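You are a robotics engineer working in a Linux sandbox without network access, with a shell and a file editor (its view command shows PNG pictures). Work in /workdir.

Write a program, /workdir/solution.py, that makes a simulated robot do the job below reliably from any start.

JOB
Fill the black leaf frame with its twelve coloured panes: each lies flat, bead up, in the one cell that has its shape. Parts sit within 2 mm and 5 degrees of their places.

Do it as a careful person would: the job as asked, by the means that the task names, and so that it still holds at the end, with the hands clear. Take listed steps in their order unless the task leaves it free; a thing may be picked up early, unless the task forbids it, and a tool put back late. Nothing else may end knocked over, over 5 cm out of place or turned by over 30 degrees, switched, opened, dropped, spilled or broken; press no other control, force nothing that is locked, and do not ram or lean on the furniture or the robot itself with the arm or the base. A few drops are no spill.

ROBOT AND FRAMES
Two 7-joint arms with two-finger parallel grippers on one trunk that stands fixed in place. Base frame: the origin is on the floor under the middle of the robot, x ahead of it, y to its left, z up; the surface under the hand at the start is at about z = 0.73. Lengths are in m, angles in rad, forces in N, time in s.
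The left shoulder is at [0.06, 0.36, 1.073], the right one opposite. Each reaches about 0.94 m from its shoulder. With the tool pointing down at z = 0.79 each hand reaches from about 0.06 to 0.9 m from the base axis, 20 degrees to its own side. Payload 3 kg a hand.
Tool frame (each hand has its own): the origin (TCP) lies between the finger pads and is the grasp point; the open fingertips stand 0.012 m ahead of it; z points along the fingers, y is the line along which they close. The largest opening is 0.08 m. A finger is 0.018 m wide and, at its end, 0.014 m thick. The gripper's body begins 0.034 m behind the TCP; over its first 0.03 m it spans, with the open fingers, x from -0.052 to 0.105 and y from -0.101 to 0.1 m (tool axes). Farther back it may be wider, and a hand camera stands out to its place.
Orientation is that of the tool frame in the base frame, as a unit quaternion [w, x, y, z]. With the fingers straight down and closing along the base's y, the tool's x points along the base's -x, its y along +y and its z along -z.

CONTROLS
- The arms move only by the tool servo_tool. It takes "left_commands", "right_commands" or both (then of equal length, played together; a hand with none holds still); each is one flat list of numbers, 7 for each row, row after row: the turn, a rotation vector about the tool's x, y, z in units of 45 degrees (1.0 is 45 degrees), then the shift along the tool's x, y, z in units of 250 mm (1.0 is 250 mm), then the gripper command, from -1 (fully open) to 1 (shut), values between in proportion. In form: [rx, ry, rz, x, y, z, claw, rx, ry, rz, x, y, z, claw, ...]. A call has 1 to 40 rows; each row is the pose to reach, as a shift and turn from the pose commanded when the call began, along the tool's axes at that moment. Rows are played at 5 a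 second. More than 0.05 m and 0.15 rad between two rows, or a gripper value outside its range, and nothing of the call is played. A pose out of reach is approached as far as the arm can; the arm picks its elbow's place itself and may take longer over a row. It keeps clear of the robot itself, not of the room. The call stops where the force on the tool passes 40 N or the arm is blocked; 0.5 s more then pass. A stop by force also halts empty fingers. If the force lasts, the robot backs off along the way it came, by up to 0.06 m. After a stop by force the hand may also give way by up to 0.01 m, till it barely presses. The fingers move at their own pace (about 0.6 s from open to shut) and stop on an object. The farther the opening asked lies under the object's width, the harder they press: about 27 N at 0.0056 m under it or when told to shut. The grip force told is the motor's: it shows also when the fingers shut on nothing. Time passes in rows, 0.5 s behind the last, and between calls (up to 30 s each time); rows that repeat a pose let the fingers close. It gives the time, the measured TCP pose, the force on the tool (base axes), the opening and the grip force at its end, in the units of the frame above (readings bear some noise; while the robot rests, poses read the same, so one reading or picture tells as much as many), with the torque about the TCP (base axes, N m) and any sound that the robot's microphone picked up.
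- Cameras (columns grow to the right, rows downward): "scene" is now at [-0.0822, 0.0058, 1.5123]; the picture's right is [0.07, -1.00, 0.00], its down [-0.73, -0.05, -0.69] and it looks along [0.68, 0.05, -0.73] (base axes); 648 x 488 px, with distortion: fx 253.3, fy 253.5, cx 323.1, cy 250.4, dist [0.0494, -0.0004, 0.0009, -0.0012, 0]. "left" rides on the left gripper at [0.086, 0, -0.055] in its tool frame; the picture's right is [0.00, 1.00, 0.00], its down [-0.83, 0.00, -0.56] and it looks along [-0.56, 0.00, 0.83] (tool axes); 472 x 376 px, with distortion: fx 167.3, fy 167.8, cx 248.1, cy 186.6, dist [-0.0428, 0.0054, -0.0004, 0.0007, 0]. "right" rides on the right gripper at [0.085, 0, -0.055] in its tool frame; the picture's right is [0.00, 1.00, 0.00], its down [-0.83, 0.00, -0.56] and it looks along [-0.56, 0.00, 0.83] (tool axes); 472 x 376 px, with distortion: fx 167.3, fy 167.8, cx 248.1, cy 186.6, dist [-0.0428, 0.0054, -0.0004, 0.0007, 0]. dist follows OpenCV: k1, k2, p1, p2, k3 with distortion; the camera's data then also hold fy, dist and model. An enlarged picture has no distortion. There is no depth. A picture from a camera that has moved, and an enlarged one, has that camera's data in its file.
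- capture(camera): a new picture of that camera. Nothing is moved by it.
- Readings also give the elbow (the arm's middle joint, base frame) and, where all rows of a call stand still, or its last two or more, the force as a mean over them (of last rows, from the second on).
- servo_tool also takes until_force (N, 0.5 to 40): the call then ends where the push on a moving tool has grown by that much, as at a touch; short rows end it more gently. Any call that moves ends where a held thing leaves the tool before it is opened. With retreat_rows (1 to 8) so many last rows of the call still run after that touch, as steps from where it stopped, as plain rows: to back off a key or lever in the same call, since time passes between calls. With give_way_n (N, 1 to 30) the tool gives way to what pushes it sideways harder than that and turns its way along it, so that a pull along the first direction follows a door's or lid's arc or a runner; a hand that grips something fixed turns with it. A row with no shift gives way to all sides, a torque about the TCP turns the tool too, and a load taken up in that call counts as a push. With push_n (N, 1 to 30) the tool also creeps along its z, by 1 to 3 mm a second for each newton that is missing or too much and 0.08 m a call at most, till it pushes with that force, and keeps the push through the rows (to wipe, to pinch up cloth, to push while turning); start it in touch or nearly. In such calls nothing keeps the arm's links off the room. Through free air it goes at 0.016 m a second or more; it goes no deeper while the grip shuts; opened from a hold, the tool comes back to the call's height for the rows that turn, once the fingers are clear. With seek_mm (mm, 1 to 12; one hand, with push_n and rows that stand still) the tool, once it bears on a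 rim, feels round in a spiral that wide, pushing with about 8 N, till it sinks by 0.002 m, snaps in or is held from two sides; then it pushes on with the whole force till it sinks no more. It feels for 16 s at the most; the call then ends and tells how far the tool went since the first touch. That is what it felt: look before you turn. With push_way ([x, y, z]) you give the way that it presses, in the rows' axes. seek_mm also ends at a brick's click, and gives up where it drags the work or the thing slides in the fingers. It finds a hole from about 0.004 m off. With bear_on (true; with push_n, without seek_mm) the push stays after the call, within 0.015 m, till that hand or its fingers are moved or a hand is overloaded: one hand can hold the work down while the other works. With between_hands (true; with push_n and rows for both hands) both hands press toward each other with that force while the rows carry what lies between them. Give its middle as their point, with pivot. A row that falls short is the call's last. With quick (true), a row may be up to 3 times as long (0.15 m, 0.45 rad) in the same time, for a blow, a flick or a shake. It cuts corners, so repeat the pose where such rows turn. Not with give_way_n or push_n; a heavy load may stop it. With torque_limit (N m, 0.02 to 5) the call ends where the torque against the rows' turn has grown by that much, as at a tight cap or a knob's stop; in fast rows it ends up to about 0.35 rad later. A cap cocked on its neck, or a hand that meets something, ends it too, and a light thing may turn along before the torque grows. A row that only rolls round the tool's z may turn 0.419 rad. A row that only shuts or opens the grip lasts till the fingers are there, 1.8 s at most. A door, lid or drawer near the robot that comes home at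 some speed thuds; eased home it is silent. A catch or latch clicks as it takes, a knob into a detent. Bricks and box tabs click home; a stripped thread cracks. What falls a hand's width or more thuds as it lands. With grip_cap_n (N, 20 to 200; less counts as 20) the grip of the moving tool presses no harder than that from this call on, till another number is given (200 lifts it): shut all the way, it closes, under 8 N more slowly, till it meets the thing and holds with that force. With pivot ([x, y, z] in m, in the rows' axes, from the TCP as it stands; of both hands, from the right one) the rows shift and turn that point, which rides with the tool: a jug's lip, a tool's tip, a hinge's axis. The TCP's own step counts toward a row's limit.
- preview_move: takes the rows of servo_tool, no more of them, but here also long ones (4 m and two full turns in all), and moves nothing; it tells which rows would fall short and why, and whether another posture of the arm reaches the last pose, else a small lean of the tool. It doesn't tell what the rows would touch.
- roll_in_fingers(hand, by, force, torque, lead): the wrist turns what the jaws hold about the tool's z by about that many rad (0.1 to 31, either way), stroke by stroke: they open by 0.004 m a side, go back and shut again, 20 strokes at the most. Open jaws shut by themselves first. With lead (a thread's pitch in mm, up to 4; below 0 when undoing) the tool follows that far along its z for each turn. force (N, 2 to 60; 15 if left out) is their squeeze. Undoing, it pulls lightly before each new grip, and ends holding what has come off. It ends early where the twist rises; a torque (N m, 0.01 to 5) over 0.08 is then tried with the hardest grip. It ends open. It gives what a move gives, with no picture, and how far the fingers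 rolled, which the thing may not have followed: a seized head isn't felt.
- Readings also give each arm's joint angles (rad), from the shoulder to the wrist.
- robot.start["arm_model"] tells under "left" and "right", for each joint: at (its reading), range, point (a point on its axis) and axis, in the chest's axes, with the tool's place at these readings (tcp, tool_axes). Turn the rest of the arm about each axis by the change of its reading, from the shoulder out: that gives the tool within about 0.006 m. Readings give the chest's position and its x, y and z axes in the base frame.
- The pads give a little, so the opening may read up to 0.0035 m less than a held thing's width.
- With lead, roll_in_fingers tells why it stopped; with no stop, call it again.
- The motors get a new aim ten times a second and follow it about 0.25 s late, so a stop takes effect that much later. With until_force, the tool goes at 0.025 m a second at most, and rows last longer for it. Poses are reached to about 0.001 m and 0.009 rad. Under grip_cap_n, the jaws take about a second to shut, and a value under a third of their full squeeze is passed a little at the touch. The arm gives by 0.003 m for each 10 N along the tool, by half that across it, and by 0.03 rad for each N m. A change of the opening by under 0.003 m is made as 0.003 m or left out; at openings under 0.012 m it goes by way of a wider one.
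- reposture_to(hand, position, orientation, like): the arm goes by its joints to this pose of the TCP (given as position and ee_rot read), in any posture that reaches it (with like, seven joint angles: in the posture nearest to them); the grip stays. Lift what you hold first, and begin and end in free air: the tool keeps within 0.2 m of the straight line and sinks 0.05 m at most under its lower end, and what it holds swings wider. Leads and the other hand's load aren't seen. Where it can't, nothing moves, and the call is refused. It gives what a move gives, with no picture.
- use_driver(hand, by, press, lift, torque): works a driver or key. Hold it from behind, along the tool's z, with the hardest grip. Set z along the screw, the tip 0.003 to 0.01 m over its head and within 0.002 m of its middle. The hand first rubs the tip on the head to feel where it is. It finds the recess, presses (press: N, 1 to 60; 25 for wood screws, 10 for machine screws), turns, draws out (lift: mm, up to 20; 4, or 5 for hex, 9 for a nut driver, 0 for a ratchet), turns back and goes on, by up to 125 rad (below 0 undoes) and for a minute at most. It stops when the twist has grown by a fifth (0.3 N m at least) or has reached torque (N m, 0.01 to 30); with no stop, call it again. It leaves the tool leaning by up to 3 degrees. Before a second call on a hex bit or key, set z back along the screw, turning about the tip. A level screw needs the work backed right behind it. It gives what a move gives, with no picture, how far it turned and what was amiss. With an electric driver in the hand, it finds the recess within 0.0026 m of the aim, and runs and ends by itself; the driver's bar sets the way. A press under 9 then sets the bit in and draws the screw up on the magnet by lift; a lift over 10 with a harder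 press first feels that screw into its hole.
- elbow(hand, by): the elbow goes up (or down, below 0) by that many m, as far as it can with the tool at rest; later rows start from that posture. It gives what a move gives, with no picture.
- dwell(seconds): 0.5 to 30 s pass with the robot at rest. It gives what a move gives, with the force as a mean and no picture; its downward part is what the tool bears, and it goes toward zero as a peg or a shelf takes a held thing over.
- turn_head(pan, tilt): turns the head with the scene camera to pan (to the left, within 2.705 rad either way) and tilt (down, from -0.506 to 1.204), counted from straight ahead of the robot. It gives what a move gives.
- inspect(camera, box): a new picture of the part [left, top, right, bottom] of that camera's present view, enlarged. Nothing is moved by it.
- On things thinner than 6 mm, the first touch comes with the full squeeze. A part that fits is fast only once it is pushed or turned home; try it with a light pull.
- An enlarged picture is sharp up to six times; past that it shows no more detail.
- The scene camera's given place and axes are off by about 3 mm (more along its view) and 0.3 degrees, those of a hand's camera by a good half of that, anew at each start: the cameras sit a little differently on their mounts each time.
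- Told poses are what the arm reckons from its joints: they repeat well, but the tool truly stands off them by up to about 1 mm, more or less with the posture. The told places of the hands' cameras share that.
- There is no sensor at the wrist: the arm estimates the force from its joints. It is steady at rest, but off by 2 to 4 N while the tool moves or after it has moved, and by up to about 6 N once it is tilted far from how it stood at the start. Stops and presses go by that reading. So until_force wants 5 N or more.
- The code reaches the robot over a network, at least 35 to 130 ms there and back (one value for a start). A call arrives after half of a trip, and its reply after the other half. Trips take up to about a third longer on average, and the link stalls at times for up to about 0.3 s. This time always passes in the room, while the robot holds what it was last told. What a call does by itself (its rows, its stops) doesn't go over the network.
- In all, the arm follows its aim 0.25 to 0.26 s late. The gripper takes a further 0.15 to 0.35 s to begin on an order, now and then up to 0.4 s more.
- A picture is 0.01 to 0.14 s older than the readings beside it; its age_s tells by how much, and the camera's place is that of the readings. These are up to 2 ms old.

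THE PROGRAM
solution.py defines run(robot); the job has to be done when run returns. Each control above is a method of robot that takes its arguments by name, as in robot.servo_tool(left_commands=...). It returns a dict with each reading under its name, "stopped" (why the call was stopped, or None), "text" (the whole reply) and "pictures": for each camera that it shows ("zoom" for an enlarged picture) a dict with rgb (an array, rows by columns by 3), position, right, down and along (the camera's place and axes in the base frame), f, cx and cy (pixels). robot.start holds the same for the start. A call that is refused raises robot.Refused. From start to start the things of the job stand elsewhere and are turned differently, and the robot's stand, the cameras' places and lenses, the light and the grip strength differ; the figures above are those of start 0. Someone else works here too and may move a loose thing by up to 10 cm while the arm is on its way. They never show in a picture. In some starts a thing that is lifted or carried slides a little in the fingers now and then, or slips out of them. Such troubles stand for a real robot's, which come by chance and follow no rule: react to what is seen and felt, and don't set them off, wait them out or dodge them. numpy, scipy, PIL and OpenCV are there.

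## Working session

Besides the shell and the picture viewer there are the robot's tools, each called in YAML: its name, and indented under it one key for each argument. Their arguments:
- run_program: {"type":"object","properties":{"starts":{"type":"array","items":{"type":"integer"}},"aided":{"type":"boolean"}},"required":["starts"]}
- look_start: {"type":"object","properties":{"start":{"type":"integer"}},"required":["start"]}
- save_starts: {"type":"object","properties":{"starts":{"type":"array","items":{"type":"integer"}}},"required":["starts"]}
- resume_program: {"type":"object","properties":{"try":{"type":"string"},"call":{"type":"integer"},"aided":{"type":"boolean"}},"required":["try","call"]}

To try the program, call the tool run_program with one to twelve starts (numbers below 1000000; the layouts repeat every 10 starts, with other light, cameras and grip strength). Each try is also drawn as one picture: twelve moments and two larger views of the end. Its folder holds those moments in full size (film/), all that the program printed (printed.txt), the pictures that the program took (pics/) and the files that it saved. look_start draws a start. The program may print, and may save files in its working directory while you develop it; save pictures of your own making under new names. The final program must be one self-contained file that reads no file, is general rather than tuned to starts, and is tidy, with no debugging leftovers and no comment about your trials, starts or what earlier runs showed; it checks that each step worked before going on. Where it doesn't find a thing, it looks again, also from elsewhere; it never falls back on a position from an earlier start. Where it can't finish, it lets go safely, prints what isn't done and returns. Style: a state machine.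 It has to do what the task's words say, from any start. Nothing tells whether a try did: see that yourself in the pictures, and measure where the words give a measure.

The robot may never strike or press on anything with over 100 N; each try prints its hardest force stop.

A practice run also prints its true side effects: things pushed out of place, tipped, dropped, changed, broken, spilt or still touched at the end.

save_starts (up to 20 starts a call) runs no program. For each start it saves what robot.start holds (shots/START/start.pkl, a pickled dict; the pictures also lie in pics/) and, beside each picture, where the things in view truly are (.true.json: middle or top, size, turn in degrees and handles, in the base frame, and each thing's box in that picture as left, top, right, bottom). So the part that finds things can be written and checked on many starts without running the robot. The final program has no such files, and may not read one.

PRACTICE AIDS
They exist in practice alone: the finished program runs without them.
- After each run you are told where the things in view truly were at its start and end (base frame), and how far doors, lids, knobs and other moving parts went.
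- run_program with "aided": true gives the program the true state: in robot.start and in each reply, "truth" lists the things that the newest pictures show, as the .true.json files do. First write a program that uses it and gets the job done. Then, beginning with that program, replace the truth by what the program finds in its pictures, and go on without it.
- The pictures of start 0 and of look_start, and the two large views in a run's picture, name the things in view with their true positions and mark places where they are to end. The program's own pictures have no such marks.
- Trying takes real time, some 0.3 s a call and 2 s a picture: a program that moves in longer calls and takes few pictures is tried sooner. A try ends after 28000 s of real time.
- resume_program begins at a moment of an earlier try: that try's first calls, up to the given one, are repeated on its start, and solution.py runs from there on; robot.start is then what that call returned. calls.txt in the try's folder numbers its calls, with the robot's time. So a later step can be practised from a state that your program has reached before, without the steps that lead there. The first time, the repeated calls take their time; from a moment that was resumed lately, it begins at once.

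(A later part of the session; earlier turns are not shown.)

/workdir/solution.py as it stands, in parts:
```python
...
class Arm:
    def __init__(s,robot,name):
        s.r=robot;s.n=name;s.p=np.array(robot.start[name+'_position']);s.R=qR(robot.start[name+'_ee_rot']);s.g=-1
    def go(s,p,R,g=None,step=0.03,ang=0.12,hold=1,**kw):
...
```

```bash
cd /workdir; mkdir -p src; python3 - <<'EOF'
import pickle,numpy as np
N,idx,c=pickle.load(open('skel0.pkl','rb'))
r=np.hypot(*N.T)*27/27.07;a=np.degrees(np.arctan2(N[:,0],N[:,1]))+0.09
ring=idx[10];radial=[2,5,8,11,15,19,22,25,29,33,36]
for i in ring: r[i]=27
for i in ring+radial: a[i]=round(a[i])
M=np.c_[r*np.sin(np.radians(a)),r*np.cos(np.radians(a))]
pickle.dump((M,idx),open('skel1.pkl','wb'))
s='';line='   '
for v in M:
    t=' (%.2f, %.2f),'%tuple(v)
    if len(line+t)>100: s+=line+'\n';line='   '
    line+=t
print(s+line); print('stem bead',(np.array([8.38,-100.01])-c)*27/27.07)
open('src/nodes.txt','w').write(s+line+'\n')
EOF
cat > src/a_parts.py <<'EOF'
"""Fills the black leaf frame with its twelve coloured panes.

The frame and the panes are found by fitting their outlines to the pictures. A pane is taken by
its bead, measured again in the fingers, lined up over its cell, lowered in and looked at.
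Poses are 4 x 4 matrices in the base frame unless said otherwise; lengths are in metres.
"""
import math
from collections import namedtuple

import cv2
import numpy as np
from scipy.optimize import least_squares
from scipy.spatial.transform import Rotation

MM = 0.001
DEG = math.pi / 180

# ------------------------------------------------------------------------------- the parts
# The frame's axes: origin on the floor of the heart cell, y towards the leaf's tip, z up.
# NODES are the corners of the leads' middle lines. A pane has the axes of the frame, with
# the origin under its bead.
NODES = MM * np.array([
#NODES#
])
PANE_LIST = [
    ("right foot", "green", [0, 1, 2, 3, 4, 5]),
    ("right lower", "yellow", [6, 0, 5, 7, 8]),
    ("right middle", "orange", [9, 6, 8, 10, 11]),
    ("right upper", "red", [12, 9, 11, 13, 14, 15]),
    ("right tip", "orange", [16, 12, 15, 17, 18, 19]),
    ("left tip", "red", [20, 16, 19, 21, 22]),
    ("left upper", "yellow", [23, 20, 22, 24, 25]),
    ("left middle", "orange", [26, 23, 25, 27, 28, 29]),
    ("left lower", "yellow", [30, 26, 29, 31, 32, 33]),
    ("left foot", "green", [34, 30, 33, 35, 36]),
    ("heart", "red", [20, 23, 26, 30, 34, 37, 38, 1, 0, 6, 9, 12, 16]),
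    ("stem", "brown", [39, 40, 41, 42, 38, 37]),
]
BORDER_NODES = [38, 1, 2, 3, 4, 5, 7, 8, 10, 11, 13, 14, 15, 17, 18, 19, 21, 22, 24, 25, 27,
                28, 29, 31, 32, 33, 35, 36, 34, 37, 39, 40, 41, 42]
STEM_BEAD = MM * np.array([9.75, -72.25])
HALF_LEAD = 1.96 * MM
BORDER_WIDTH = 3.0 * MM
CELL_DEPTH = 3.8 * MM
CELL_FLOOR = 5.2 * MM
PLAY = 0.66 * MM
THICKNESS = 4.85 * MM
BEAD_RADIUS = 6.5 * MM
BEAD_WIDTH = 12.0 * MM
BEAD_TOP = 18.7 * MM
BEAD = np.array([(r * math.cos(i * 45 * DEG), r * math.sin(i * 45 * DEG), z)
                 for r, z in ((BEAD_RADIUS, THICKNESS), (BEAD_RADIUS, 15.7 * MM), (4 * MM, BEAD_TOP))
                 for i in range(8)])
# For each colour: its hue in degrees, and weights of R, G, B that rise from grey to it.
COLOURS = {"red": (1, (1, -0.6, -0.4)), "orange": (22, (1, -0.1, -0.9)),
           "yellow": (45, (0.6, 0.4, -1)), "green": (80, (0.1, 0.9, -1)),
           "brown": (22, (1, -0.3, -0.7))}

TABLE_Z = 0.73
WORK_X = (0.36, 1.0)
WORK_STRIPS = ((-0.45, 0.12), (-0.02, 0.55))


# -------------------------------------------------------------------------------- geometry
def make_pose(position=(0, 0, 0), turn=(0, 0, 0)):
    pose = np.eye(4)
    pose[:3, :3] = Rotation.from_rotvec(turn).as_matrix()
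    pose[:3, 3] = position
    return pose


def flat_pose(xy, z, yaw):
    return make_pose((xy[0], xy[1], z), (0, 0, yaw))


def nudged(pose, step):
    """The pose after a shift and a turn along its own axes."""
    return pose @ make_pose(step[:3], step[3:])


def step_between(first, second):
    """The shift and turn, along the first pose's axes, that lead to the second."""
    between = np.linalg.inv(first) @ second
    return np.r_[between[:3, 3], Rotation.from_matrix(between[:3, :3]).as_rotvec()]


def shifted(pose, shift):
    return make_pose(shift) @ pose


def raised(pose, height):
    return shifted(pose, (0, 0, height))


def placed(pose, points):
    return np.asarray(points) @ pose[:3, :3].T + pose[:3, 3]


def yaw_of(pose):
    return math.atan2(pose[1, 0], pose[0, 0])


def lean_of(pose):
    return math.acos(min(1.0, abs(pose[2, 2])) * np.sign(pose[2, 2]))


def wrapped(angle):
    return (angle + math.pi) % (2 * math.pi) - math.pi


def at_height(points, z):
    return np.c_[points, np.broadcast_to(z, len(points))]


def box_corners(xs, ys, zs):
    return np.array([(x, y, z) for x in xs for y in ys for z in zs])


def left_of(directions):
    return np.stack([-directions[..., 1], directions[..., 0]], -1)


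def unit(vectors):
    return vectors / np.linalg.norm(vectors, axis=-1, keepdims=True)


def inset(polygon, margin):
    """An anticlockwise polygon with each side moved inward by the margin."""
    normals = left_of(unit(np.roll(polygon, -1, 0) - polygon))
    before = np.roll(normals, 1, 0)
    return polygon + margin * (normals + before) / (1 + (normals * before).sum(1))[:, None]


def centroid(polygon):
    following = np.roll(polygon, -1, 0)
    areas = (left_of(polygon) * following).sum(1)
    return ((polygon + following) * areas[:, None]).sum(0) / (3 * areas.sum())


def blunted(polygon):
    """The polygon with its sharp corners cut off, as they are on the panes."""
    corners = []
    for before, corner, after in zip(np.roll(polygon, 1, 0), polygon, np.roll(polygon, -1, 0)):
        back, on = unit(before - corner), unit(after - corner)
        if left_of(on) @ back > 0 and on @ back > 0.4:
            cut = 2.4 * MM / np.linalg.norm(on - back)
            corners += [corner + cut * back, corner + cut * on]
        else:
            corners.append(corner)
    return np.array(corners)


def along_sides(polygon, spacing, skip):
    """Points on a polygon's sides, away from its corners, and the sides' directions."""
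    points, directions = [], []
    for start, end in zip(polygon, np.roll(polygon, -1, 0)):
        direction = unit(end - start)
        for distance in np.arange(skip, np.linalg.norm(end - start) - skip, spacing):
            points.append(start + distance * direction)
            directions.append(direction)
    return np.array(points), np.array(directions)


def prism_faces(polygon, low, high):
    bottom, top = at_height(polygon, low), at_height(polygon, high)
    return [top] + [np.array([bottom[i - 1], bottom[i], top[i], top[i - 1]]) for i in range(len(top))]


class Pane:
    """The shape of a pane and of its cell."""

    def __init__(self, name, colour, nodes):
        self.name, self.colour = f"{colour} {name} pane", colour
        self.cell = inset(NODES[nodes], HALF_LEAD)
        self.cell_rim = along_sides(self.cell, 1.0 * MM, 1.0 * MM)
        outline = inset(self.cell, PLAY)
        bead = STEM_BEAD if name == "stem" else centroid(outline)
        self.seat = make_pose((*bead, 0))
        self.outline = blunted(outline - bead)
        self.rim = along_sides(self.outline, 0.6 * MM, 1.5 * MM)
        self.faces = prism_faces(self.outline, 0, THICKNESS)
        self.corners = np.r_[at_height(self.outline, 0), BEAD[-8:]]
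        self.radius = np.linalg.norm(self.outline, axis=1).max()
        self.long_axis = np.linalg.svd(self.rim[0] - self.rim[0].mean(0), full_matrices=False)[2][0]
        self.is_round = name == "heart"


PANES = [Pane(*entry) for entry in PANE_LIST]
BORDER = inset(NODES[BORDER_NODES], -BORDER_WIDTH)
BORDER_RIM = along_sides(BORDER[::-1], 1.0 * MM, 5 * MM)
BORDER_FACES = prism_faces(BORDER, -3 * MM, CELL_DEPTH)

EOF
cat > src/b_vision.py <<'EOF'

# ---------------------------------------------------------------------------------- vision
Fit = namedtuple("Fit", "pose share count covariance")
FREE = 1.0


def camera_pose(picture):
    pose = make_pose(picture["position"])
    axes = np.array([picture["right"], picture["down"], picture["along"]]).T
    pose[:3, :3] = Rotation.from_matrix(axes).as_matrix()
    return pose


def sample(image, pixels):
    pixels = pixels.astype(np.float32)
    return cv2.remap(image, pixels[..., 0], pixels[..., 1], cv2.INTER_LINEAR,
                     borderMode=cv2.BORDER_REPLICATE)


class View:
    """An enlarged picture, the camera's pose, and what is known to stand in the way."""

    def __init__(self, picture, mount=np.eye(4)):
        self.told = camera_pose(picture)
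        self.pose = self.told @ mount
        self.f, self.centre = picture["f"], np.array([picture["cx"], picture["cy"]])
        rgb = cv2.GaussianBlur(picture["rgb"].astype(np.float32), (0, 0), 0.8)
        self.rgb = rgb * self._white_balance(rgb)
        self.grey = self.rgb.mean(2)
        self.hidden = np.ones(self.grey.shape, np.uint8)
        self.hidden[4:-4, 4:-4] = 0

    @staticmethod
    def _white_balance(rgb):
        high, low = rgb.max(2), rgb.min(2)
        plain = (high - low < 0.2 * high) & (low > 60) & (high < 240)
        if plain.mean() < 0.03:
            return np.float32(1)
        grey = np.median(rgb[plain], axis=0)
        return grey.mean() / grey

    @property
    def eye(self):
        return self.pose[:3, 3]

    def project(self, points):
        seen = (np.asarray(points) - self.eye) @ self.pose[:3, :3]
        return self.centre + self.f * seen[..., :2] / np.maximum(seen[..., 2:], 0.002)

    def pixels_per_metre(self, point):
        return self.f / max(0.02, (point - self.eye) @ self.pose[:3, 2])

    def mask(self, pose, faces=(), solids=()):
        """The pixels covered by flat faces and convex solids that stand at the pose."""
        mask = np.zeros_like(self.hidden)
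        shapes = [self.project(placed(pose, face)) for face in faces]
        shapes += [cv2.convexHull(np.float32(self.project(placed(pose, solid)))) for solid in solids]
        for shape in shapes:
            cv2.fillPoly(mask, [np.int32(np.clip(shape, -2e4, 2e4) * 16)], 1, shift=4)
        return mask

    def colour_edge_image(self, colour):
        return self.rgb @ np.float32(COLOURS[colour][1])

    def tint(self, colour):
        """How strongly each pixel has the colour, whatever the light on it."""
        hue = cv2.cvtColor(self.rgb, cv2.COLOR_RGB2HSV)[..., 0]
        off = (hue - COLOURS[colour][0] + 180) % 360 - 180
        saturation = np.ptp(self.rgb, axis=2) / (self.rgb.max(2) + 15)
        width = 28 if colour == "green" else 16
        return np.float32(np.clip(saturation - 0.08, 0, 0.55) / 0.55 * np.exp(-(off / width) ** 4))

    def from_above(self, image, middle, half_size, pixel, z):
        """The image laid onto a level plane: columns along x, rows along y."""
        xs, ys = (middle[i] + pixel * np.arange(-n, n + 1)
                  for i, n in enumerate(np.int32(np.broadcast_to(half_size, 2) / pixel)))
        grid = np.stack([*np.meshgrid(xs, ys), np.full((len(ys), len(xs)), z)], -1)
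        pixels = self.project(grid)
        return sample(image * (self.hidden == 0), pixels), grid


def edge_pixels(view, pose, points, directions):
    """Where edge points are seen, and the edges' normals there, towards their left side."""
    pixels = view.project(placed(pose, points))
    onward = view.project(placed(pose, points + 0.1 * MM * directions)) - pixels
    return pixels, -left_of(unit(onward))


def covers(mask, pixels):
    columns = np.clip(np.round(pixels[:, 0]), 0, mask.shape[1] - 1).astype(int)
    rows = np.clip(np.round(pixels[:, 1]), 0, mask.shape[0] - 1).astype(int)
    return mask[rows, columns] > 0


def pane_edges(pane, view, pose):
    """Points and directions of the pane's outline as the camera sees it."""
    points, directions = pane.rim
    eye = placed(np.linalg.inv(pose), view.eye)
    facing = ((points - eye[:2]) * left_of(directions)).sum(1) / np.linalg.norm(eye)
    clean = (facing < 0.02) | (facing > 0.17)
    points = at_height(points, np.where(facing > 0.02, 0, THICKNESS))[clean]
    directions = at_height(directions, 0)[clean]
    ring = cv2.convexHull(np.float32(view.project(placed(pose, BEAD))), clockwise=True,
                          returnPoints=False)[:, 0]
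    bead_points, bead_directions = along_sides(BEAD[ring], 0.6 * MM, 0.5 * MM)
    points, directions = np.r_[points, bead_points], np.r_[directions, bead_directions]
    pixels, normals = edge_pixels(view, pose, points, directions)
    outermost = ~covers(view.mask(pose, pane.faces, [BEAD]), pixels - 2.5 * normals)
    return points[outermost], directions[outermost]


def frame_edges(open_panes, view, pose):
    """Points and directions of the black frame's edges against open cells and the mat."""
    eye = placed(np.linalg.inv(pose), view.eye)
    points, directions = (np.concatenate(part) for part in zip(BORDER_RIM, *(p.cell_rim for p in open_panes)))
    facing = ((eye[:2] - points) * left_of(directions)).sum(1) > 0
    on_border = np.arange(len(points)) < len(BORDER_RIM[0])
    points, directions = at_height(points, np.where(facing, 0, CELL_DEPTH)), at_height(directions, 0)
    pixels, normals = edge_pixels(view, pose, points, directions)
    floor, opening = (view.mask(pose, [at_height(pane.cell, z) for pane in open_panes])
                      for z in (0, CELL_DEPTH))
    bright = pixels + 2.5 * normals
    seen = np.where(on_border, ~facing & ~covers(view.mask(pose, BORDER_FACES), bright),
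                    covers(floor & opening, bright))
    return points[seen], directions[seen]


def find_steps(image, pixels, normals, window):
    """How far along each normal the image rises most steeply, and whether it does at all."""
    offsets = np.arange(-window - 1.5, window + 1.51, 0.5)
    profiles = sample(image, pixels[:, None] + offsets[:, None] * normals[:, None])
    slopes = (profiles[:, 4:] - profiles[:, :-4]) / 2
    offsets = offsets[2:-2]
    peaks = (slopes[:, 1:-1] >= slopes[:, :-2]) & (slopes[:, 1:-1] > slopes[:, 2:])
    merit = peaks * slopes[:, 1:-1] * (1 - 0.5 * (offsets[1:-1] / (window + 1)) ** 2)
    rows, best = np.arange(len(pixels)), merit.argmax(1) + 1
    before, peak, after = (slopes[rows, best + i] for i in (-1, 0, 1))
    fraction = 0.5 * (before - after) / np.minimum(before - 2 * peak + after, -1e-6)
    return offsets[best] + 0.5 * np.clip(fraction, -1, 1), merit.max(1) > 2.0


def fit_edges(view, image, edges, guess, spread, search, hidden=None):
    """Moves the guessed pose until the model's edges lie on those of the image.

    spread: how far the guess may be off along and about each of its axes; search: how far
    from the model's edges the first round looks. The share of edge points that agree in the
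    end tells how good the fit is."""
    hidden = cv2.dilate(view.hidden if hidden is None else view.hidden | hidden, np.ones((5, 5)))
    prior = np.diag(1 / np.square(spread))
    windows = [max(2.0, search * view.pixels_per_metre(guess[:3, 3]))]
    while windows[-1] > 2.0:
        windows.append(max(2.0, 0.62 * windows[-1]))
    pose = guess
    for window in windows[:1] + windows + [2.0]:
        points, directions = edges(view, pose)
        pixels, normals = edge_pixels(view, pose, points, directions)
        seen = ~covers(hidden, pixels)
        if seen.sum() < 20:
            return Fit(guess, 0.0, 0, np.linalg.inv(prior))
        points, pixels, normals = points[seen], pixels[seen], normals[seen]
        offsets, found = find_steps(image, pixels, normals, window)
        goals = (pixels * normals).sum(1) + offsets
        noise = 0.12 * window * math.sqrt(len(points) / 25)
        for _ in range(3):
            camera = np.linalg.inv(view.pose) @ pose
            rays = placed(camera, points)
            misses = goals - (view.project(placed(pose, points)) * normals).sum(1)
            pull = np.c_[normals, -(normals * rays[:, :2]).sum(1) / rays[:, 2]] * view.f / rays[:, 2:]
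            pull = pull @ camera[:3, :3]
            slopes = np.c_[pull, np.cross(points, pull)]
            weights = found / (1 + (misses / (0.3 * window)) ** 2) ** 1.5 / noise ** 2
            information = slopes.T @ (slopes * weights[:, None]) + prior
            gradient = slopes.T @ (weights * misses) - prior @ step_between(guess, pose)
            pose = nudged(pose, np.linalg.solve(information, gradient))
    agreement = found * np.clip(1.25 - np.abs(misses), 0, 1)
    return Fit(pose, float(agreement.mean()), int(agreement.sum()), np.linalg.inv(information))


def fit_pane(view, pane, guess, spread, search, hidden=None):
    return fit_edges(view, view.colour_edge_image(pane.colour),
                     lambda view, pose: pane_edges(pane, view, pose), guess, spread, search, hidden)


def fit_frame(view, open_panes, guess, spread, search, hidden=None):
    return fit_edges(view, view.grey, lambda view, pose: frame_edges(open_panes, view, pose),
                     guess, spread, search, hidden)


def lying(height_spread, lean_spread=0.001):
    """The spread of a thing that lies anywhere on a level surface."""
    return np.array([FREE, FREE, height_spread, lean_spread, lean_spread, FREE])


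def best_match(image, shape, field):
    """Where the image correlates best with the shape, within the shape's field."""
    weights = np.float32(field / field.sum())
    kernel = weights * (shape - (weights * shape).sum())
    mean, square, product = (cv2.matchTemplate(picture, np.float32(window), cv2.TM_CCORR)
                             for picture, window in ((image, weights), (image * image, weights), (image, kernel)))
    variance = np.maximum(square - mean * mean, 0) + 0.002
    scores = product / np.sqrt(variance * (kernel * shape).sum())
    _, score, _, (column, row) = cv2.minMaxLoc(scores)
    return score, row + shape.shape[0] // 2, column + shape.shape[1] // 2


def drawn(shapes, half_pixels, pixel):
    mask = np.zeros((2 * half_pixels + 1,) * 2, np.uint8)
    for shape in shapes:
        cv2.fillPoly(mask, [np.int32(16 * (shape / pixel + half_pixels))], 1, shift=4)
    return mask


def match_pane(view, pane, spot, distance, yaws, lean=(0, 0, 0)):
    """Poses of the pane, best first, with its bead within the distance of the spot."""
    pixel = 1.0 * MM
    half = int((max(pane.radius, 35 * MM) + 14 * MM) / pixel)
    image, grid = view.from_above(view.tint(pane.colour), spot, half * pixel + distance, pixel, spot[2])
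    eye = view.eye - spot
    matches = []
    for yaw in yaws:
        turned = make_pose(turn=lean) @ make_pose(turn=(0, 0, yaw))
        shadows = [eye[:2] + (points[:, :2] - eye[:2]) * eye[2] / (eye[2] - points[:, 2:])
                   for points in (placed(turned, face) for face in pane.faces + [BEAD])]
        shadows[-1] = cv2.convexHull(np.float32(shadows[-1]))
        shape = drawn(shadows, half, pixel)
        score, row, column = best_match(image, shape, cv2.dilate(shape, np.ones((9, 9))))
        matches.append((score, shifted(turned, grid[row, column])))
    return sorted(matches, key=lambda match: -match[0])


def locate_pane(view, pane, spot, distance, height_spread):
    """The best fit of the pane lying flat near the spot, turned in any way."""
    matches = match_pane(view, pane, spot, distance, np.arange(0, 360, 8) * DEG)
    if not pane.is_round:
        matches = [match for match in matches[:3] if match[0] > matches[0][0] - 0.08]
    if matches[0][0] < 0.5:
        return Fit(matches[0][1], 0.0, 0, None)
    fits = [fit_pane(view, pane, pose, lying(height_spread), 3 * MM) for _, pose in matches]
    return max(fits, key=lambda fit: fit.share)


def find_panes(views, panes, table_z, others=()):
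    """Where the panes lie, as far as the views show them: {pane: fit}."""
    candidates = []
    middle, half = (np.mean(WORK_X), 0.05), np.array([0.37, 0.55])
    for view in views:
        for colour in sorted({pane.colour for pane in panes}):
            tint, grid = view.from_above(view.tint(colour), middle, half, 2 * MM, table_z)
            blobs = cv2.GaussianBlur(tint, (0, 0), 5) - cv2.GaussianBlur(tint, (0, 0), 15)
            for _ in range(8):
                _, strength, _, (column, row) = cv2.minMaxLoc(blobs)
                if strength < 0.1:
                    break
                cv2.circle(blobs, (column, row), 14, 0, -1)
                candidates += [(pane, locate_pane(view, pane, grid[row, column], 35 * MM, 1 * MM))
                               for pane in panes if pane.colour == colour]
    found, taken = {}, [pose[:2, 3] for pose in others]
    for pane, fit in sorted(candidates, key=lambda candidate: -candidate[1].share):
        bead = fit.pose[:2, 3]
        is_free = all(np.linalg.norm(bead - other) > 18 * MM for other in taken)
        if fit.share > 0.55 and fit.count > 60 and pane not in found and is_free:
            found[pane] = fit
            taken.append(bead)
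    return found


def find_frame(views, open_panes, table_z):
    """The best fit of the frame anywhere on the table, turned in any way."""
    pixel, half, z = 2 * MM, 78, table_z + CELL_FLOOR
    fits = []
    for view in views:
        light, grid = view.from_above(view.rgb.max(2), (np.mean(WORK_X), 0.05), np.array([0.47, 0.6]),
                                      pixel / 2, z + CELL_DEPTH)
        around = cv2.morphologyEx(light, cv2.MORPH_CLOSE, np.ones((13, 13)))
        leads = cv2.GaussianBlur((around - light) / (around + 20), (0, 0), 1.2)[::2, ::2]
        matches = []
        for yaw in np.arange(0, 360, 4) * DEG:
            nodes = placed(make_pose(turn=(0, 0, yaw)), at_height(NODES, 0))[:, :2] / pixel + half
            shape = np.zeros((2 * half + 1,) * 2, np.uint8)
            cv2.polylines(shape, [np.int32(16 * nodes[entry[2]]) for entry in PANE_LIST], True, 1, 2, shift=4)
            score, row, column = best_match(leads, shape, cv2.dilate(shape, np.ones((11, 11))))
            matches.append((score, flat_pose(grid[2 * row, 2 * column], z, yaw)))
        guess = max(matches, key=lambda match: match[0])[1]
        fits.append(fit_frame(view, open_panes, guess, lying(1 * MM), 4 * MM))
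    return max(fits, key=lambda fit: fit.count)

EOF
cat > build.py <<'EOF'
import glob,sys
s=''.join(open(f).read() for f in sorted(glob.glob('/workdir/src/[a-y]_*.py')))
s=s.replace('#NODES#\n',open('/workdir/src/nodes.txt').read()).rstrip('\n')+'\n'
open('/workdir/core.py','w').write(s)
if len(sys.argv)>1:
    if sys.argv[1]=='dev': s+=open('/workdir/src/z_dev.py').read()
    open('/workdir/solution.py','w').write(s)
EOF
python3 build.py; cat > t_fine.py <<'EOF'
from core import *
import pickle
np.set_printoptions(suppress=True,linewidth=200,precision=2)
LOG=pickle.load(open('runs/006_start0/geo.pkl','rb'))
views=[View(l['pic']) for l in LOG if l['tag']=='scene']
F=find_frame(views,PANES,0.73);print(F.pose[:3,3]*1000,yaw_of(F.pose)/DEG,F.share,F.count)
F=F.pose;F0=None
for l in LOG[2:]:
    v=View(l['pic'])
    if F0 is None:
        f=fit_frame(v,PANES,F,np.array([1,1,.003,.01,.01,1]),0.008);F0=f.pose;print(f.pose[:3,3]*1000,f.share,f.count,np.sqrt(np.diag(f.covariance))*1000)
        cmd=np.eye(4);cmd[:3,3],cmd[:3,:3]=l['cmd'];X=np.linalg.inv(v.told)@cmd;c0=cmd
    f=fit_frame(v,PANES,F0,np.array([1,1,.003,.01,.01,1]),0.002)
    true=F0@np.linalg.inv(f.pose)@v.pose@X; told=v.told@X; cmd=np.eye(4);cmd[:3,3],cmd[:3,:3]=l['cmd']
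    d=lambda T:np.r_[(T[:3,3]-c0[:3,3])*1000,Rotation.from_matrix(T[:3,:3]@c0[:3,:3].T).as_rotvec()[2]*1000]
    print('cmd',d(cmd),'told-cmd',d(told)-d(cmd),'true-told',d(true)-d(told),'pos-told',(np.array(l['p'])-told[:3,3])*1000,round(f.share,2))
EOF
time python3 t_fine.py
```

```text
    (26.59, -4.69), (14.31, -22.90), (28.60, -45.77), (66.86, -43.50), (70.74, -27.84),
    (93.53, -16.49), (26.08, 6.99), (77.58, 6.85), (64.63, 17.32), (20.38, 17.71), (92.74, 44.15),
    (94.45, 82.10), (11.41, 24.47), (64.84, 76.43), (55.25, 89.54), (31.08, 66.65), (-0.47, 27.00),
    (36.93, 115.79), (16.76, 114.53), (-2.52, 144.59), (-11.84, 24.27), (-32.79, 114.01),
    (-36.92, 75.70), (-20.68, 17.36), (-55.72, 77.72), (-89.29, 74.92), (-26.20, 6.53),
    (-80.26, 47.48), (-91.20, 35.47), (-69.06, 17.22), (-26.20, -6.53), (-72.11, 7.67),
    (-68.90, -4.76), (-83.72, -20.87), (-14.31, -22.90), (-59.24, -38.81), (-30.90, -49.44),
    (-8.79, -25.53), (8.79, -25.53), (-5.96, -55.55), (4.53, -86.14), (23.56, -81.96),
    (12.67, -54.61),
stem bead [  9.64596115 -72.26556325]
[673.21   7.94 735.55] -90.20413552671923 0.9234711623562485 2105
[681.88  14.47 737.21] 0.9412569749447437 1068 [0.06 0.03 0.07 0.9  0.9  0.51]
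cmd [0. 0. 0. 0.] told-cmd [-0.  0.  0.  0.] true-told [-0.   -0.    0.    0.01] pos-told [-0.4 -0.3 -0. ] 0.94
cmd [0.2 0.  0.  0. ] told-cmd [-0.19 -0.01  0.02 -0.04] true-told [-0.    0.    0.08  0.06] pos-told [-0.41 -0.29  0.08] 0.93
cmd [0.4 0.  0.  0. ] told-cmd [ 0.58  0.1  -0.02 -0.28] true-told [ 0.01  0.04 -0.01  0.31] pos-told [-0.38 -0.    0.22] 0.93
cmd [0.6 0.  0.  0. ] told-cmd [ 0.38  0.1   0.1  -0.36] true-told [ 0.02 -0.03  0.03  0.29] pos-told [-0.38  0.    0.2 ] 0.93
cmd [0.8 0.  0.  0. ] told-cmd [ 0.18  0.1   0.09 -0.35] true-told [-0.   -0.03 -0.02  0.28] pos-told [-0.38  0.    0.21] 0.93
cmd [1. 0. 0. 0.] told-cmd [-0.02  0.1   0.09 -0.35] true-told [-0.   -0.03 -0.01  0.29] pos-told [-0.38  0.    0.21] 0.94
cmd [0.8 0.  0.  0. ] told-cmd [ 0.18  0.1   0.09 -0.35] true-told [ 0.   -0.02 -0.01  0.28] pos-told [-0.38  0.    0.21] 0.93
cmd [0.6 0.  0.  0. ] told-cmd [ 0.38  0.1   0.09 -0.35] true-told [ 0.01 -0.02 -0.    0.29] pos-told [-0.38  0.    0.21] 0.93
cmd [0.4 0.  0.  0. ] told-cmd [ 0.58  0.1   0.09 -0.35] true-told [ 0.   -0.02 -0.01  0.32] pos-told [-0.38  0.    0.21] 0.93
cmd [0.2 0.  0.  0. ] told-cmd [ 0.78  0.1   0.09 -0.35] true-told [-0.   -0.03 -0.    0.28] pos-told [-0.38  0.    0.21] 0.93
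cmd [0. 0. 0. 0.] told-cmd [ 0.1   0.    0.2  -0.01] true-told [-0.1  -0.02 -0.01 -0.02] pos-told [-0.5 -0.1  0. ] 0.94
cmd [0. 0. 0. 2.] told-cmd [ 0.1   0.01 -0.01 -1.99] true-told [-0.11  0.02  0.04 -0.03] pos-told [-0.5  -0.11  0.01] 0.94
cmd [0. 0. 0. 4.] told-cmd [ 0.1   0.01  0.09 -3.99] true-told [-0.12  0.01 -0.03 -0.08] pos-told [-0.5  -0.11  0.01] 0.94
cmd [0. 0. 0. 6.] told-cmd [ 0.1   0.01  0.09 -5.99] true-told [-0.13  0.   -0.04 -0.1 ] pos-told [-0.5  -0.11  0.01] 0.94
cmd [0. 0. 0. 4.] told-cmd [ 0.1   0.01  0.09 -3.96] true-told [-0.13 -0.   -0.04 -0.1 ] pos-told [-0.5  -0.11  0.01] 0.94
cmd [0. 0. 0. 2.] told-cmd [ 0.1  0.   0.1 -2. ] true-told [-0.11  0.01 -0.02 -0.03] pos-told [-0.5 -0.1  0. ] 0.94
cmd [0. 0. 0. 0.] told-cmd [0.1  0.   0.1  0.03] true-told [-0.1   0.02 -0.02 -0.07] pos-told [-0.5 -0.1  0. ] 0.94
cmd [0. 0. 0. 0.] told-cmd [ 0.2   0.   -0.1   0.04] true-told [-0.15 -0.02  0.06 -0.05] pos-told [-0.9 -0.3  0.1] 0.94
cmd [0.2 0.  0.  2. ] told-cmd [ 0.   -0.1   0.3  -1.96] true-told [-0.12  0.06 -0.09 -0.04] pos-told [-0.7 -0.1  0.2] 0.94
cmd [0.4 0.  0.  4. ] told-cmd [ 0.19 -0.31 -0.2  -4.1 ] true-told [0.02 0.15 0.14 0.06] pos-told [-0.49 -0.19  0.4 ] 0.93
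cmd [0.6 0.  0.  6. ] told-cmd [ 0.09 -0.31 -0.39 -6.11] true-told [-0.02  0.09  0.16  0.1 ] pos-told [-0.59  0.11  0.09] 0.94
cmd [0.8 0.  0.  8. ] told-cmd [ 0.6  -0.39 -0.82 -8.03] true-told [-0.09 -0.02  0.25 -0.09] pos-told [-0.5  -0.01  0.32] 0.93
cmd [0. 0. 0. 0.] told-cmd [ 0.29 -0.3  -0.31 -0.19] true-told [-0.01 -0.11  0.19  0.17] pos-told [-0.59 -0.3   0.31] 0.94
cmd [ 0.  0. -2.  0.] told-cmd [ 0.37 -0.51 -0.21 -0.27] true-told [-0.12  0.1   0.1   0.16] pos-told [-0.77 -0.09  0.31] 0.93
cmd [ 0.  0. -4.  0.] told-cmd [ 0.3  -0.1  -0.2  -0.12] true-told [-0.03 -0.32  0.15  0.11] pos-told [-0.4 -0.4  0.2] 0.92
cmd [ 0.  0. -6.  0.] told-cmd [ 0.11 -0.31 -0.18 -0.2 ] true-told [ 0.17 -0.12  0.21  0.2 ] pos-told [-0.31 -0.19  0.28] 0.91
cmd [ 0.  0. -6.  0.] told-cmd [ 0.09 -0.51 -0.1  -0.29] true-told [ 0.19 -0.07  0.21  0.19] pos-told [-0.29 -0.19 -0.  ] 0.91
cmd [ 0.   0.2 -6.   2. ] told-cmd [ 0.32 -0.02 -0.46 -2.18] true-told [ 0.06 -0.08  0.79  0.04] pos-told [-0.12  0.02  0.56] 0.91
cmd [ 0.   0.4 -6.   4. ] told-cmd [ 0.32 -0.41 -0.57 -4.11] true-told [ 0.2  -0.06  0.17  0.15] pos-told [-0.32 -0.19  0.27] 0.91
cmd [ 0.   0.6 -6.   6. ] told-cmd [ 0.64 -0.43 -0.34 -5.9 ] true-told [-0.24 -0.04  0.27 -0.05] pos-told [-0.84 -0.27  0.14] 0.92
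real	0m7.556s
user	0m7.180s
sys	0m0.385s
```

```bash
cd /workdir && ls && cat build.py && cat src/a_parts.py
```

```text
ba_bead.py
ba_frame.py
ba_pane.py
ba_pane2.py
beads0.pkl
build.py
cells0.pkl
core.py
geo_util.py
lib0.py
m.png
m2.png
mont.py
panes0.pkl
pics
runs
shots
skel0.pkl
skel1.pkl
solution.py
src
start0
t_fine.py
import glob,sys
s=''.join(open(f).read() for f in sorted(glob.glob('/workdir/src/[a-y]_*.py')))
s=s.replace('#NODES#\n',open('/workdir/src/nodes.txt').read()).rstrip('\n')+'\n'
open('/workdir/core.py','w').write(s)
if len(sys.argv)>1:
    if sys.argv[1]=='dev': s+=open('/workdir/src/z_dev.py').read()
    open('/workdir/solution.py','w').write(s)
"""Fills the black leaf frame with its twelve coloured panes.

The frame and the panes are found by fitting their outlines to the pictures. A pane is taken by
its bead, measured again in the fingers, lined up over its cell, lowered in and looked at.
Poses are 4 x 4 matrices in the base frame unless said otherwise; lengths are in metres.
"""
import math
from collections import namedtuple

import cv2
import numpy as np
from scipy.optimize import least_squares
from scipy.spatial.transform import Rotation

MM = 0.001
DEG = math.pi / 180

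# ------------------------------------------------------------------------------- the parts
# The frame's axes: origin on the floor of the heart cell, y towards the leaf's tip, z up.
# NODES are the corners of the leads' middle lines. A pane has the axes of the frame, with
# the origin under its bead.
NODES = MM * np.array([
#NODES#
])
PANE_LIST = [
    ("right foot", "green", [0, 1, 2, 3, 4, 5]),
    ("right lower", "yellow", [6, 0, 5, 7, 8]),
    ("right middle", "orange", [9, 6, 8, 10, 11]),
    ("right upper", "red", [12, 9, 11, 13, 14, 15]),
    ("right tip", "orange", [16, 12, 15, 17, 18, 19]),
    ("left tip", "red", [20, 16, 19, 21, 22]),
    ("left upper", "yellow", [23, 20, 22, 24, 25]),
    ("left middle", "orange", [26, 23, 25, 27, 28, 29]),
    ("left lower", "yellow", [30, 26, 29, 31, 32, 33]),
    ("left foot", "green", [34, 30, 33, 35, 36]),
    ("heart", "red", [20, 23, 26, 30, 34, 37, 38, 1, 0, 6, 9, 12, 16]),
    ("stem", "brown", [39, 40, 41, 42, 38, 37]),
]
BORDER_NODES = [38, 1, 2, 3, 4, 5, 7, 8, 10, 11, 13, 14, 15, 17, 18, 19, 21, 22, 24, 25, 27,
                28, 29, 31, 32, 33, 35, 36, 34, 37, 39, 40, 41, 42]
STEM_BEAD = MM * np.array([9.75, -72.25])
HALF_LEAD = 1.96 * MM
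BORDER_WIDTH = 3.0 * MM
CELL_DEPTH = 3.8 * MM
CELL_FLOOR = 5.2 * MM
PLAY = 0.66 * MM
THICKNESS = 4.85 * MM
BEAD_RADIUS = 6.5 * MM
BEAD_WIDTH = 12.0 * MM
BEAD_TOP = 18.7 * MM
BEAD = np.array([(r * math.cos(i * 45 * DEG), r * math.sin(i * 45 * DEG), z)
                 for r, z in ((BEAD_RADIUS, THICKNESS), (BEAD_RADIUS, 15.7 * MM), (4 * MM, BEAD_TOP))
                 for i in range(8)])
# For each colour: its hue in degrees, and weights of R, G, B that rise from grey to it.
COLOURS = {"red": (1, (1, -0.6, -0.4)), "orange": (22, (1, -0.1, -0.9)),
           "yellow": (45, (0.6, 0.4, -1)), "green": (80, (0.1, 0.9, -1)),
           "brown": (22, (1, -0.3, -0.7))}

TABLE_Z = 0.73
WORK_X = (0.36, 1.0)
WORK_STRIPS = ((-0.45, 0.12), (-0.02, 0.55))


# -------------------------------------------------------------------------------- geometry
def make_pose(position=(0, 0, 0), turn=(0, 0, 0)):
    pose = np.eye(4)
    pose[:3, :3] = Rotation.from_rotvec(turn).as_matrix()
    pose[:3, 3] = position
    return pose


def flat_pose(xy, z, yaw):
    return make_pose((xy[0], xy[1], z), (0, 0, yaw))


def nudged(pose, step):
    """The pose after a shift and a turn along its own axes."""
    return pose @ make_pose(step[:3], step[3:])


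def step_between(first, second):
    """The shift and turn, along the first pose's axes, that lead to the second."""
    between = np.linalg.inv(first) @ second
    return np.r_[between[:3, 3], Rotation.from_matrix(between[:3, :3]).as_rotvec()]


def shifted(pose, shift):
    return make_pose(shift) @ pose


def raised(pose, height):
    return shifted(pose, (0, 0, height))


def placed(pose, points):
    return np.asarray(points) @ pose[:3, :3].T + pose[:3, 3]


def yaw_of(pose):
    return math.atan2(pose[1, 0], pose[0, 0])


def lean_of(pose):
    return math.acos(min(1.0, abs(pose[2, 2])) * np.sign(pose[2, 2]))


def wrapped(angle):
    return (angle + math.pi) % (2 * math.pi) - math.pi


def at_height(points, z):
    return np.c_[points, np.broadcast_to(z, len(points))]


def box_corners(xs, ys, zs):
    return np.array([(x, y, z) for x in xs for y in ys for z in zs])


def left_of(directions):
    return np.stack([-directions[..., 1], directions[..., 0]], -1)


def unit(vectors):
    return vectors / np.linalg.norm(vectors, axis=-1, keepdims=True)


def inset(polygon, margin):
    """An anticlockwise polygon with each side moved inward by the margin."""
    normals = left_of(unit(np.roll(polygon, -1, 0) - polygon))
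    before = np.roll(normals, 1, 0)
    return polygon + margin * (normals + before) / (1 + (normals * before).sum(1))[:, None]


def centroid(polygon):
    following = np.roll(polygon, -1, 0)
    areas = (left_of(polygon) * following).sum(1)
    return ((polygon + following) * areas[:, None]).sum(0) / (3 * areas.sum())


def blunted(polygon):
    """The polygon with its sharp corners cut off, as they are on the panes."""
    corners = []
    for before, corner, after in zip(np.roll(polygon, 1, 0), polygon, np.roll(polygon, -1, 0)):
        back, on = unit(before - corner), unit(after - corner)
        if left_of(on) @ back > 0 and on @ back > 0.4:
            cut = 2.4 * MM / np.linalg.norm(on - back)
            corners += [corner + cut * back, corner + cut * on]
        else:
            corners.append(corner)
    return np.array(corners)


def along_sides(polygon, spacing, skip):
    """Points on a polygon's sides, away from its corners, and the sides' directions."""
    points, directions = [], []
    for start, end in zip(polygon, np.roll(polygon, -1, 0)):
        direction = unit(end - start)
        for distance in np.arange(skip, np.linalg.norm(end - start) - skip, spacing):
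            points.append(start + distance * direction)
            directions.append(direction)
    return np.array(points), np.array(directions)


def prism_faces(polygon, low, high):
    bottom, top = at_height(polygon, low), at_height(polygon, high)
    return [top] + [np.array([bottom[i - 1], bottom[i], top[i], top[i - 1]]) for i in range(len(top))]


class Pane:
    """The shape of a pane and of its cell."""

    def __init__(self, name, colour, nodes):
        self.name, self.colour = f"{colour} {name} pane", colour
        self.cell = inset(NODES[nodes], HALF_LEAD)
        self.cell_rim = along_sides(self.cell, 1.0 * MM, 1.0 * MM)
        outline = inset(self.cell, PLAY)
        bead = STEM_BEAD if name == "stem" else centroid(outline)
        self.seat = make_pose((*bead, 0))
        self.outline = blunted(outline - bead)
        self.rim = along_sides(self.outline, 0.6 * MM, 1.5 * MM)
        self.faces = prism_faces(self.outline, 0, THICKNESS)
        self.corners = np.r_[at_height(self.outline, 0), BEAD[-8:]]
        self.radius = np.linalg.norm(self.outline, axis=1).max()
        self.long_axis = np.linalg.svd(self.rim[0] - self.rim[0].mean(0), full_matrices=False)[2][0]
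        self.is_round = name == "heart"


PANES = [Pane(*entry) for entry in PANE_LIST]
BORDER = inset(NODES[BORDER_NODES], -BORDER_WIDTH)
BORDER_RIM = along_sides(BORDER[::-1], 1.0 * MM, 5 * MM)
BORDER_FACES = prism_faces(BORDER, -3 * MM, CELL_DEPTH)
```

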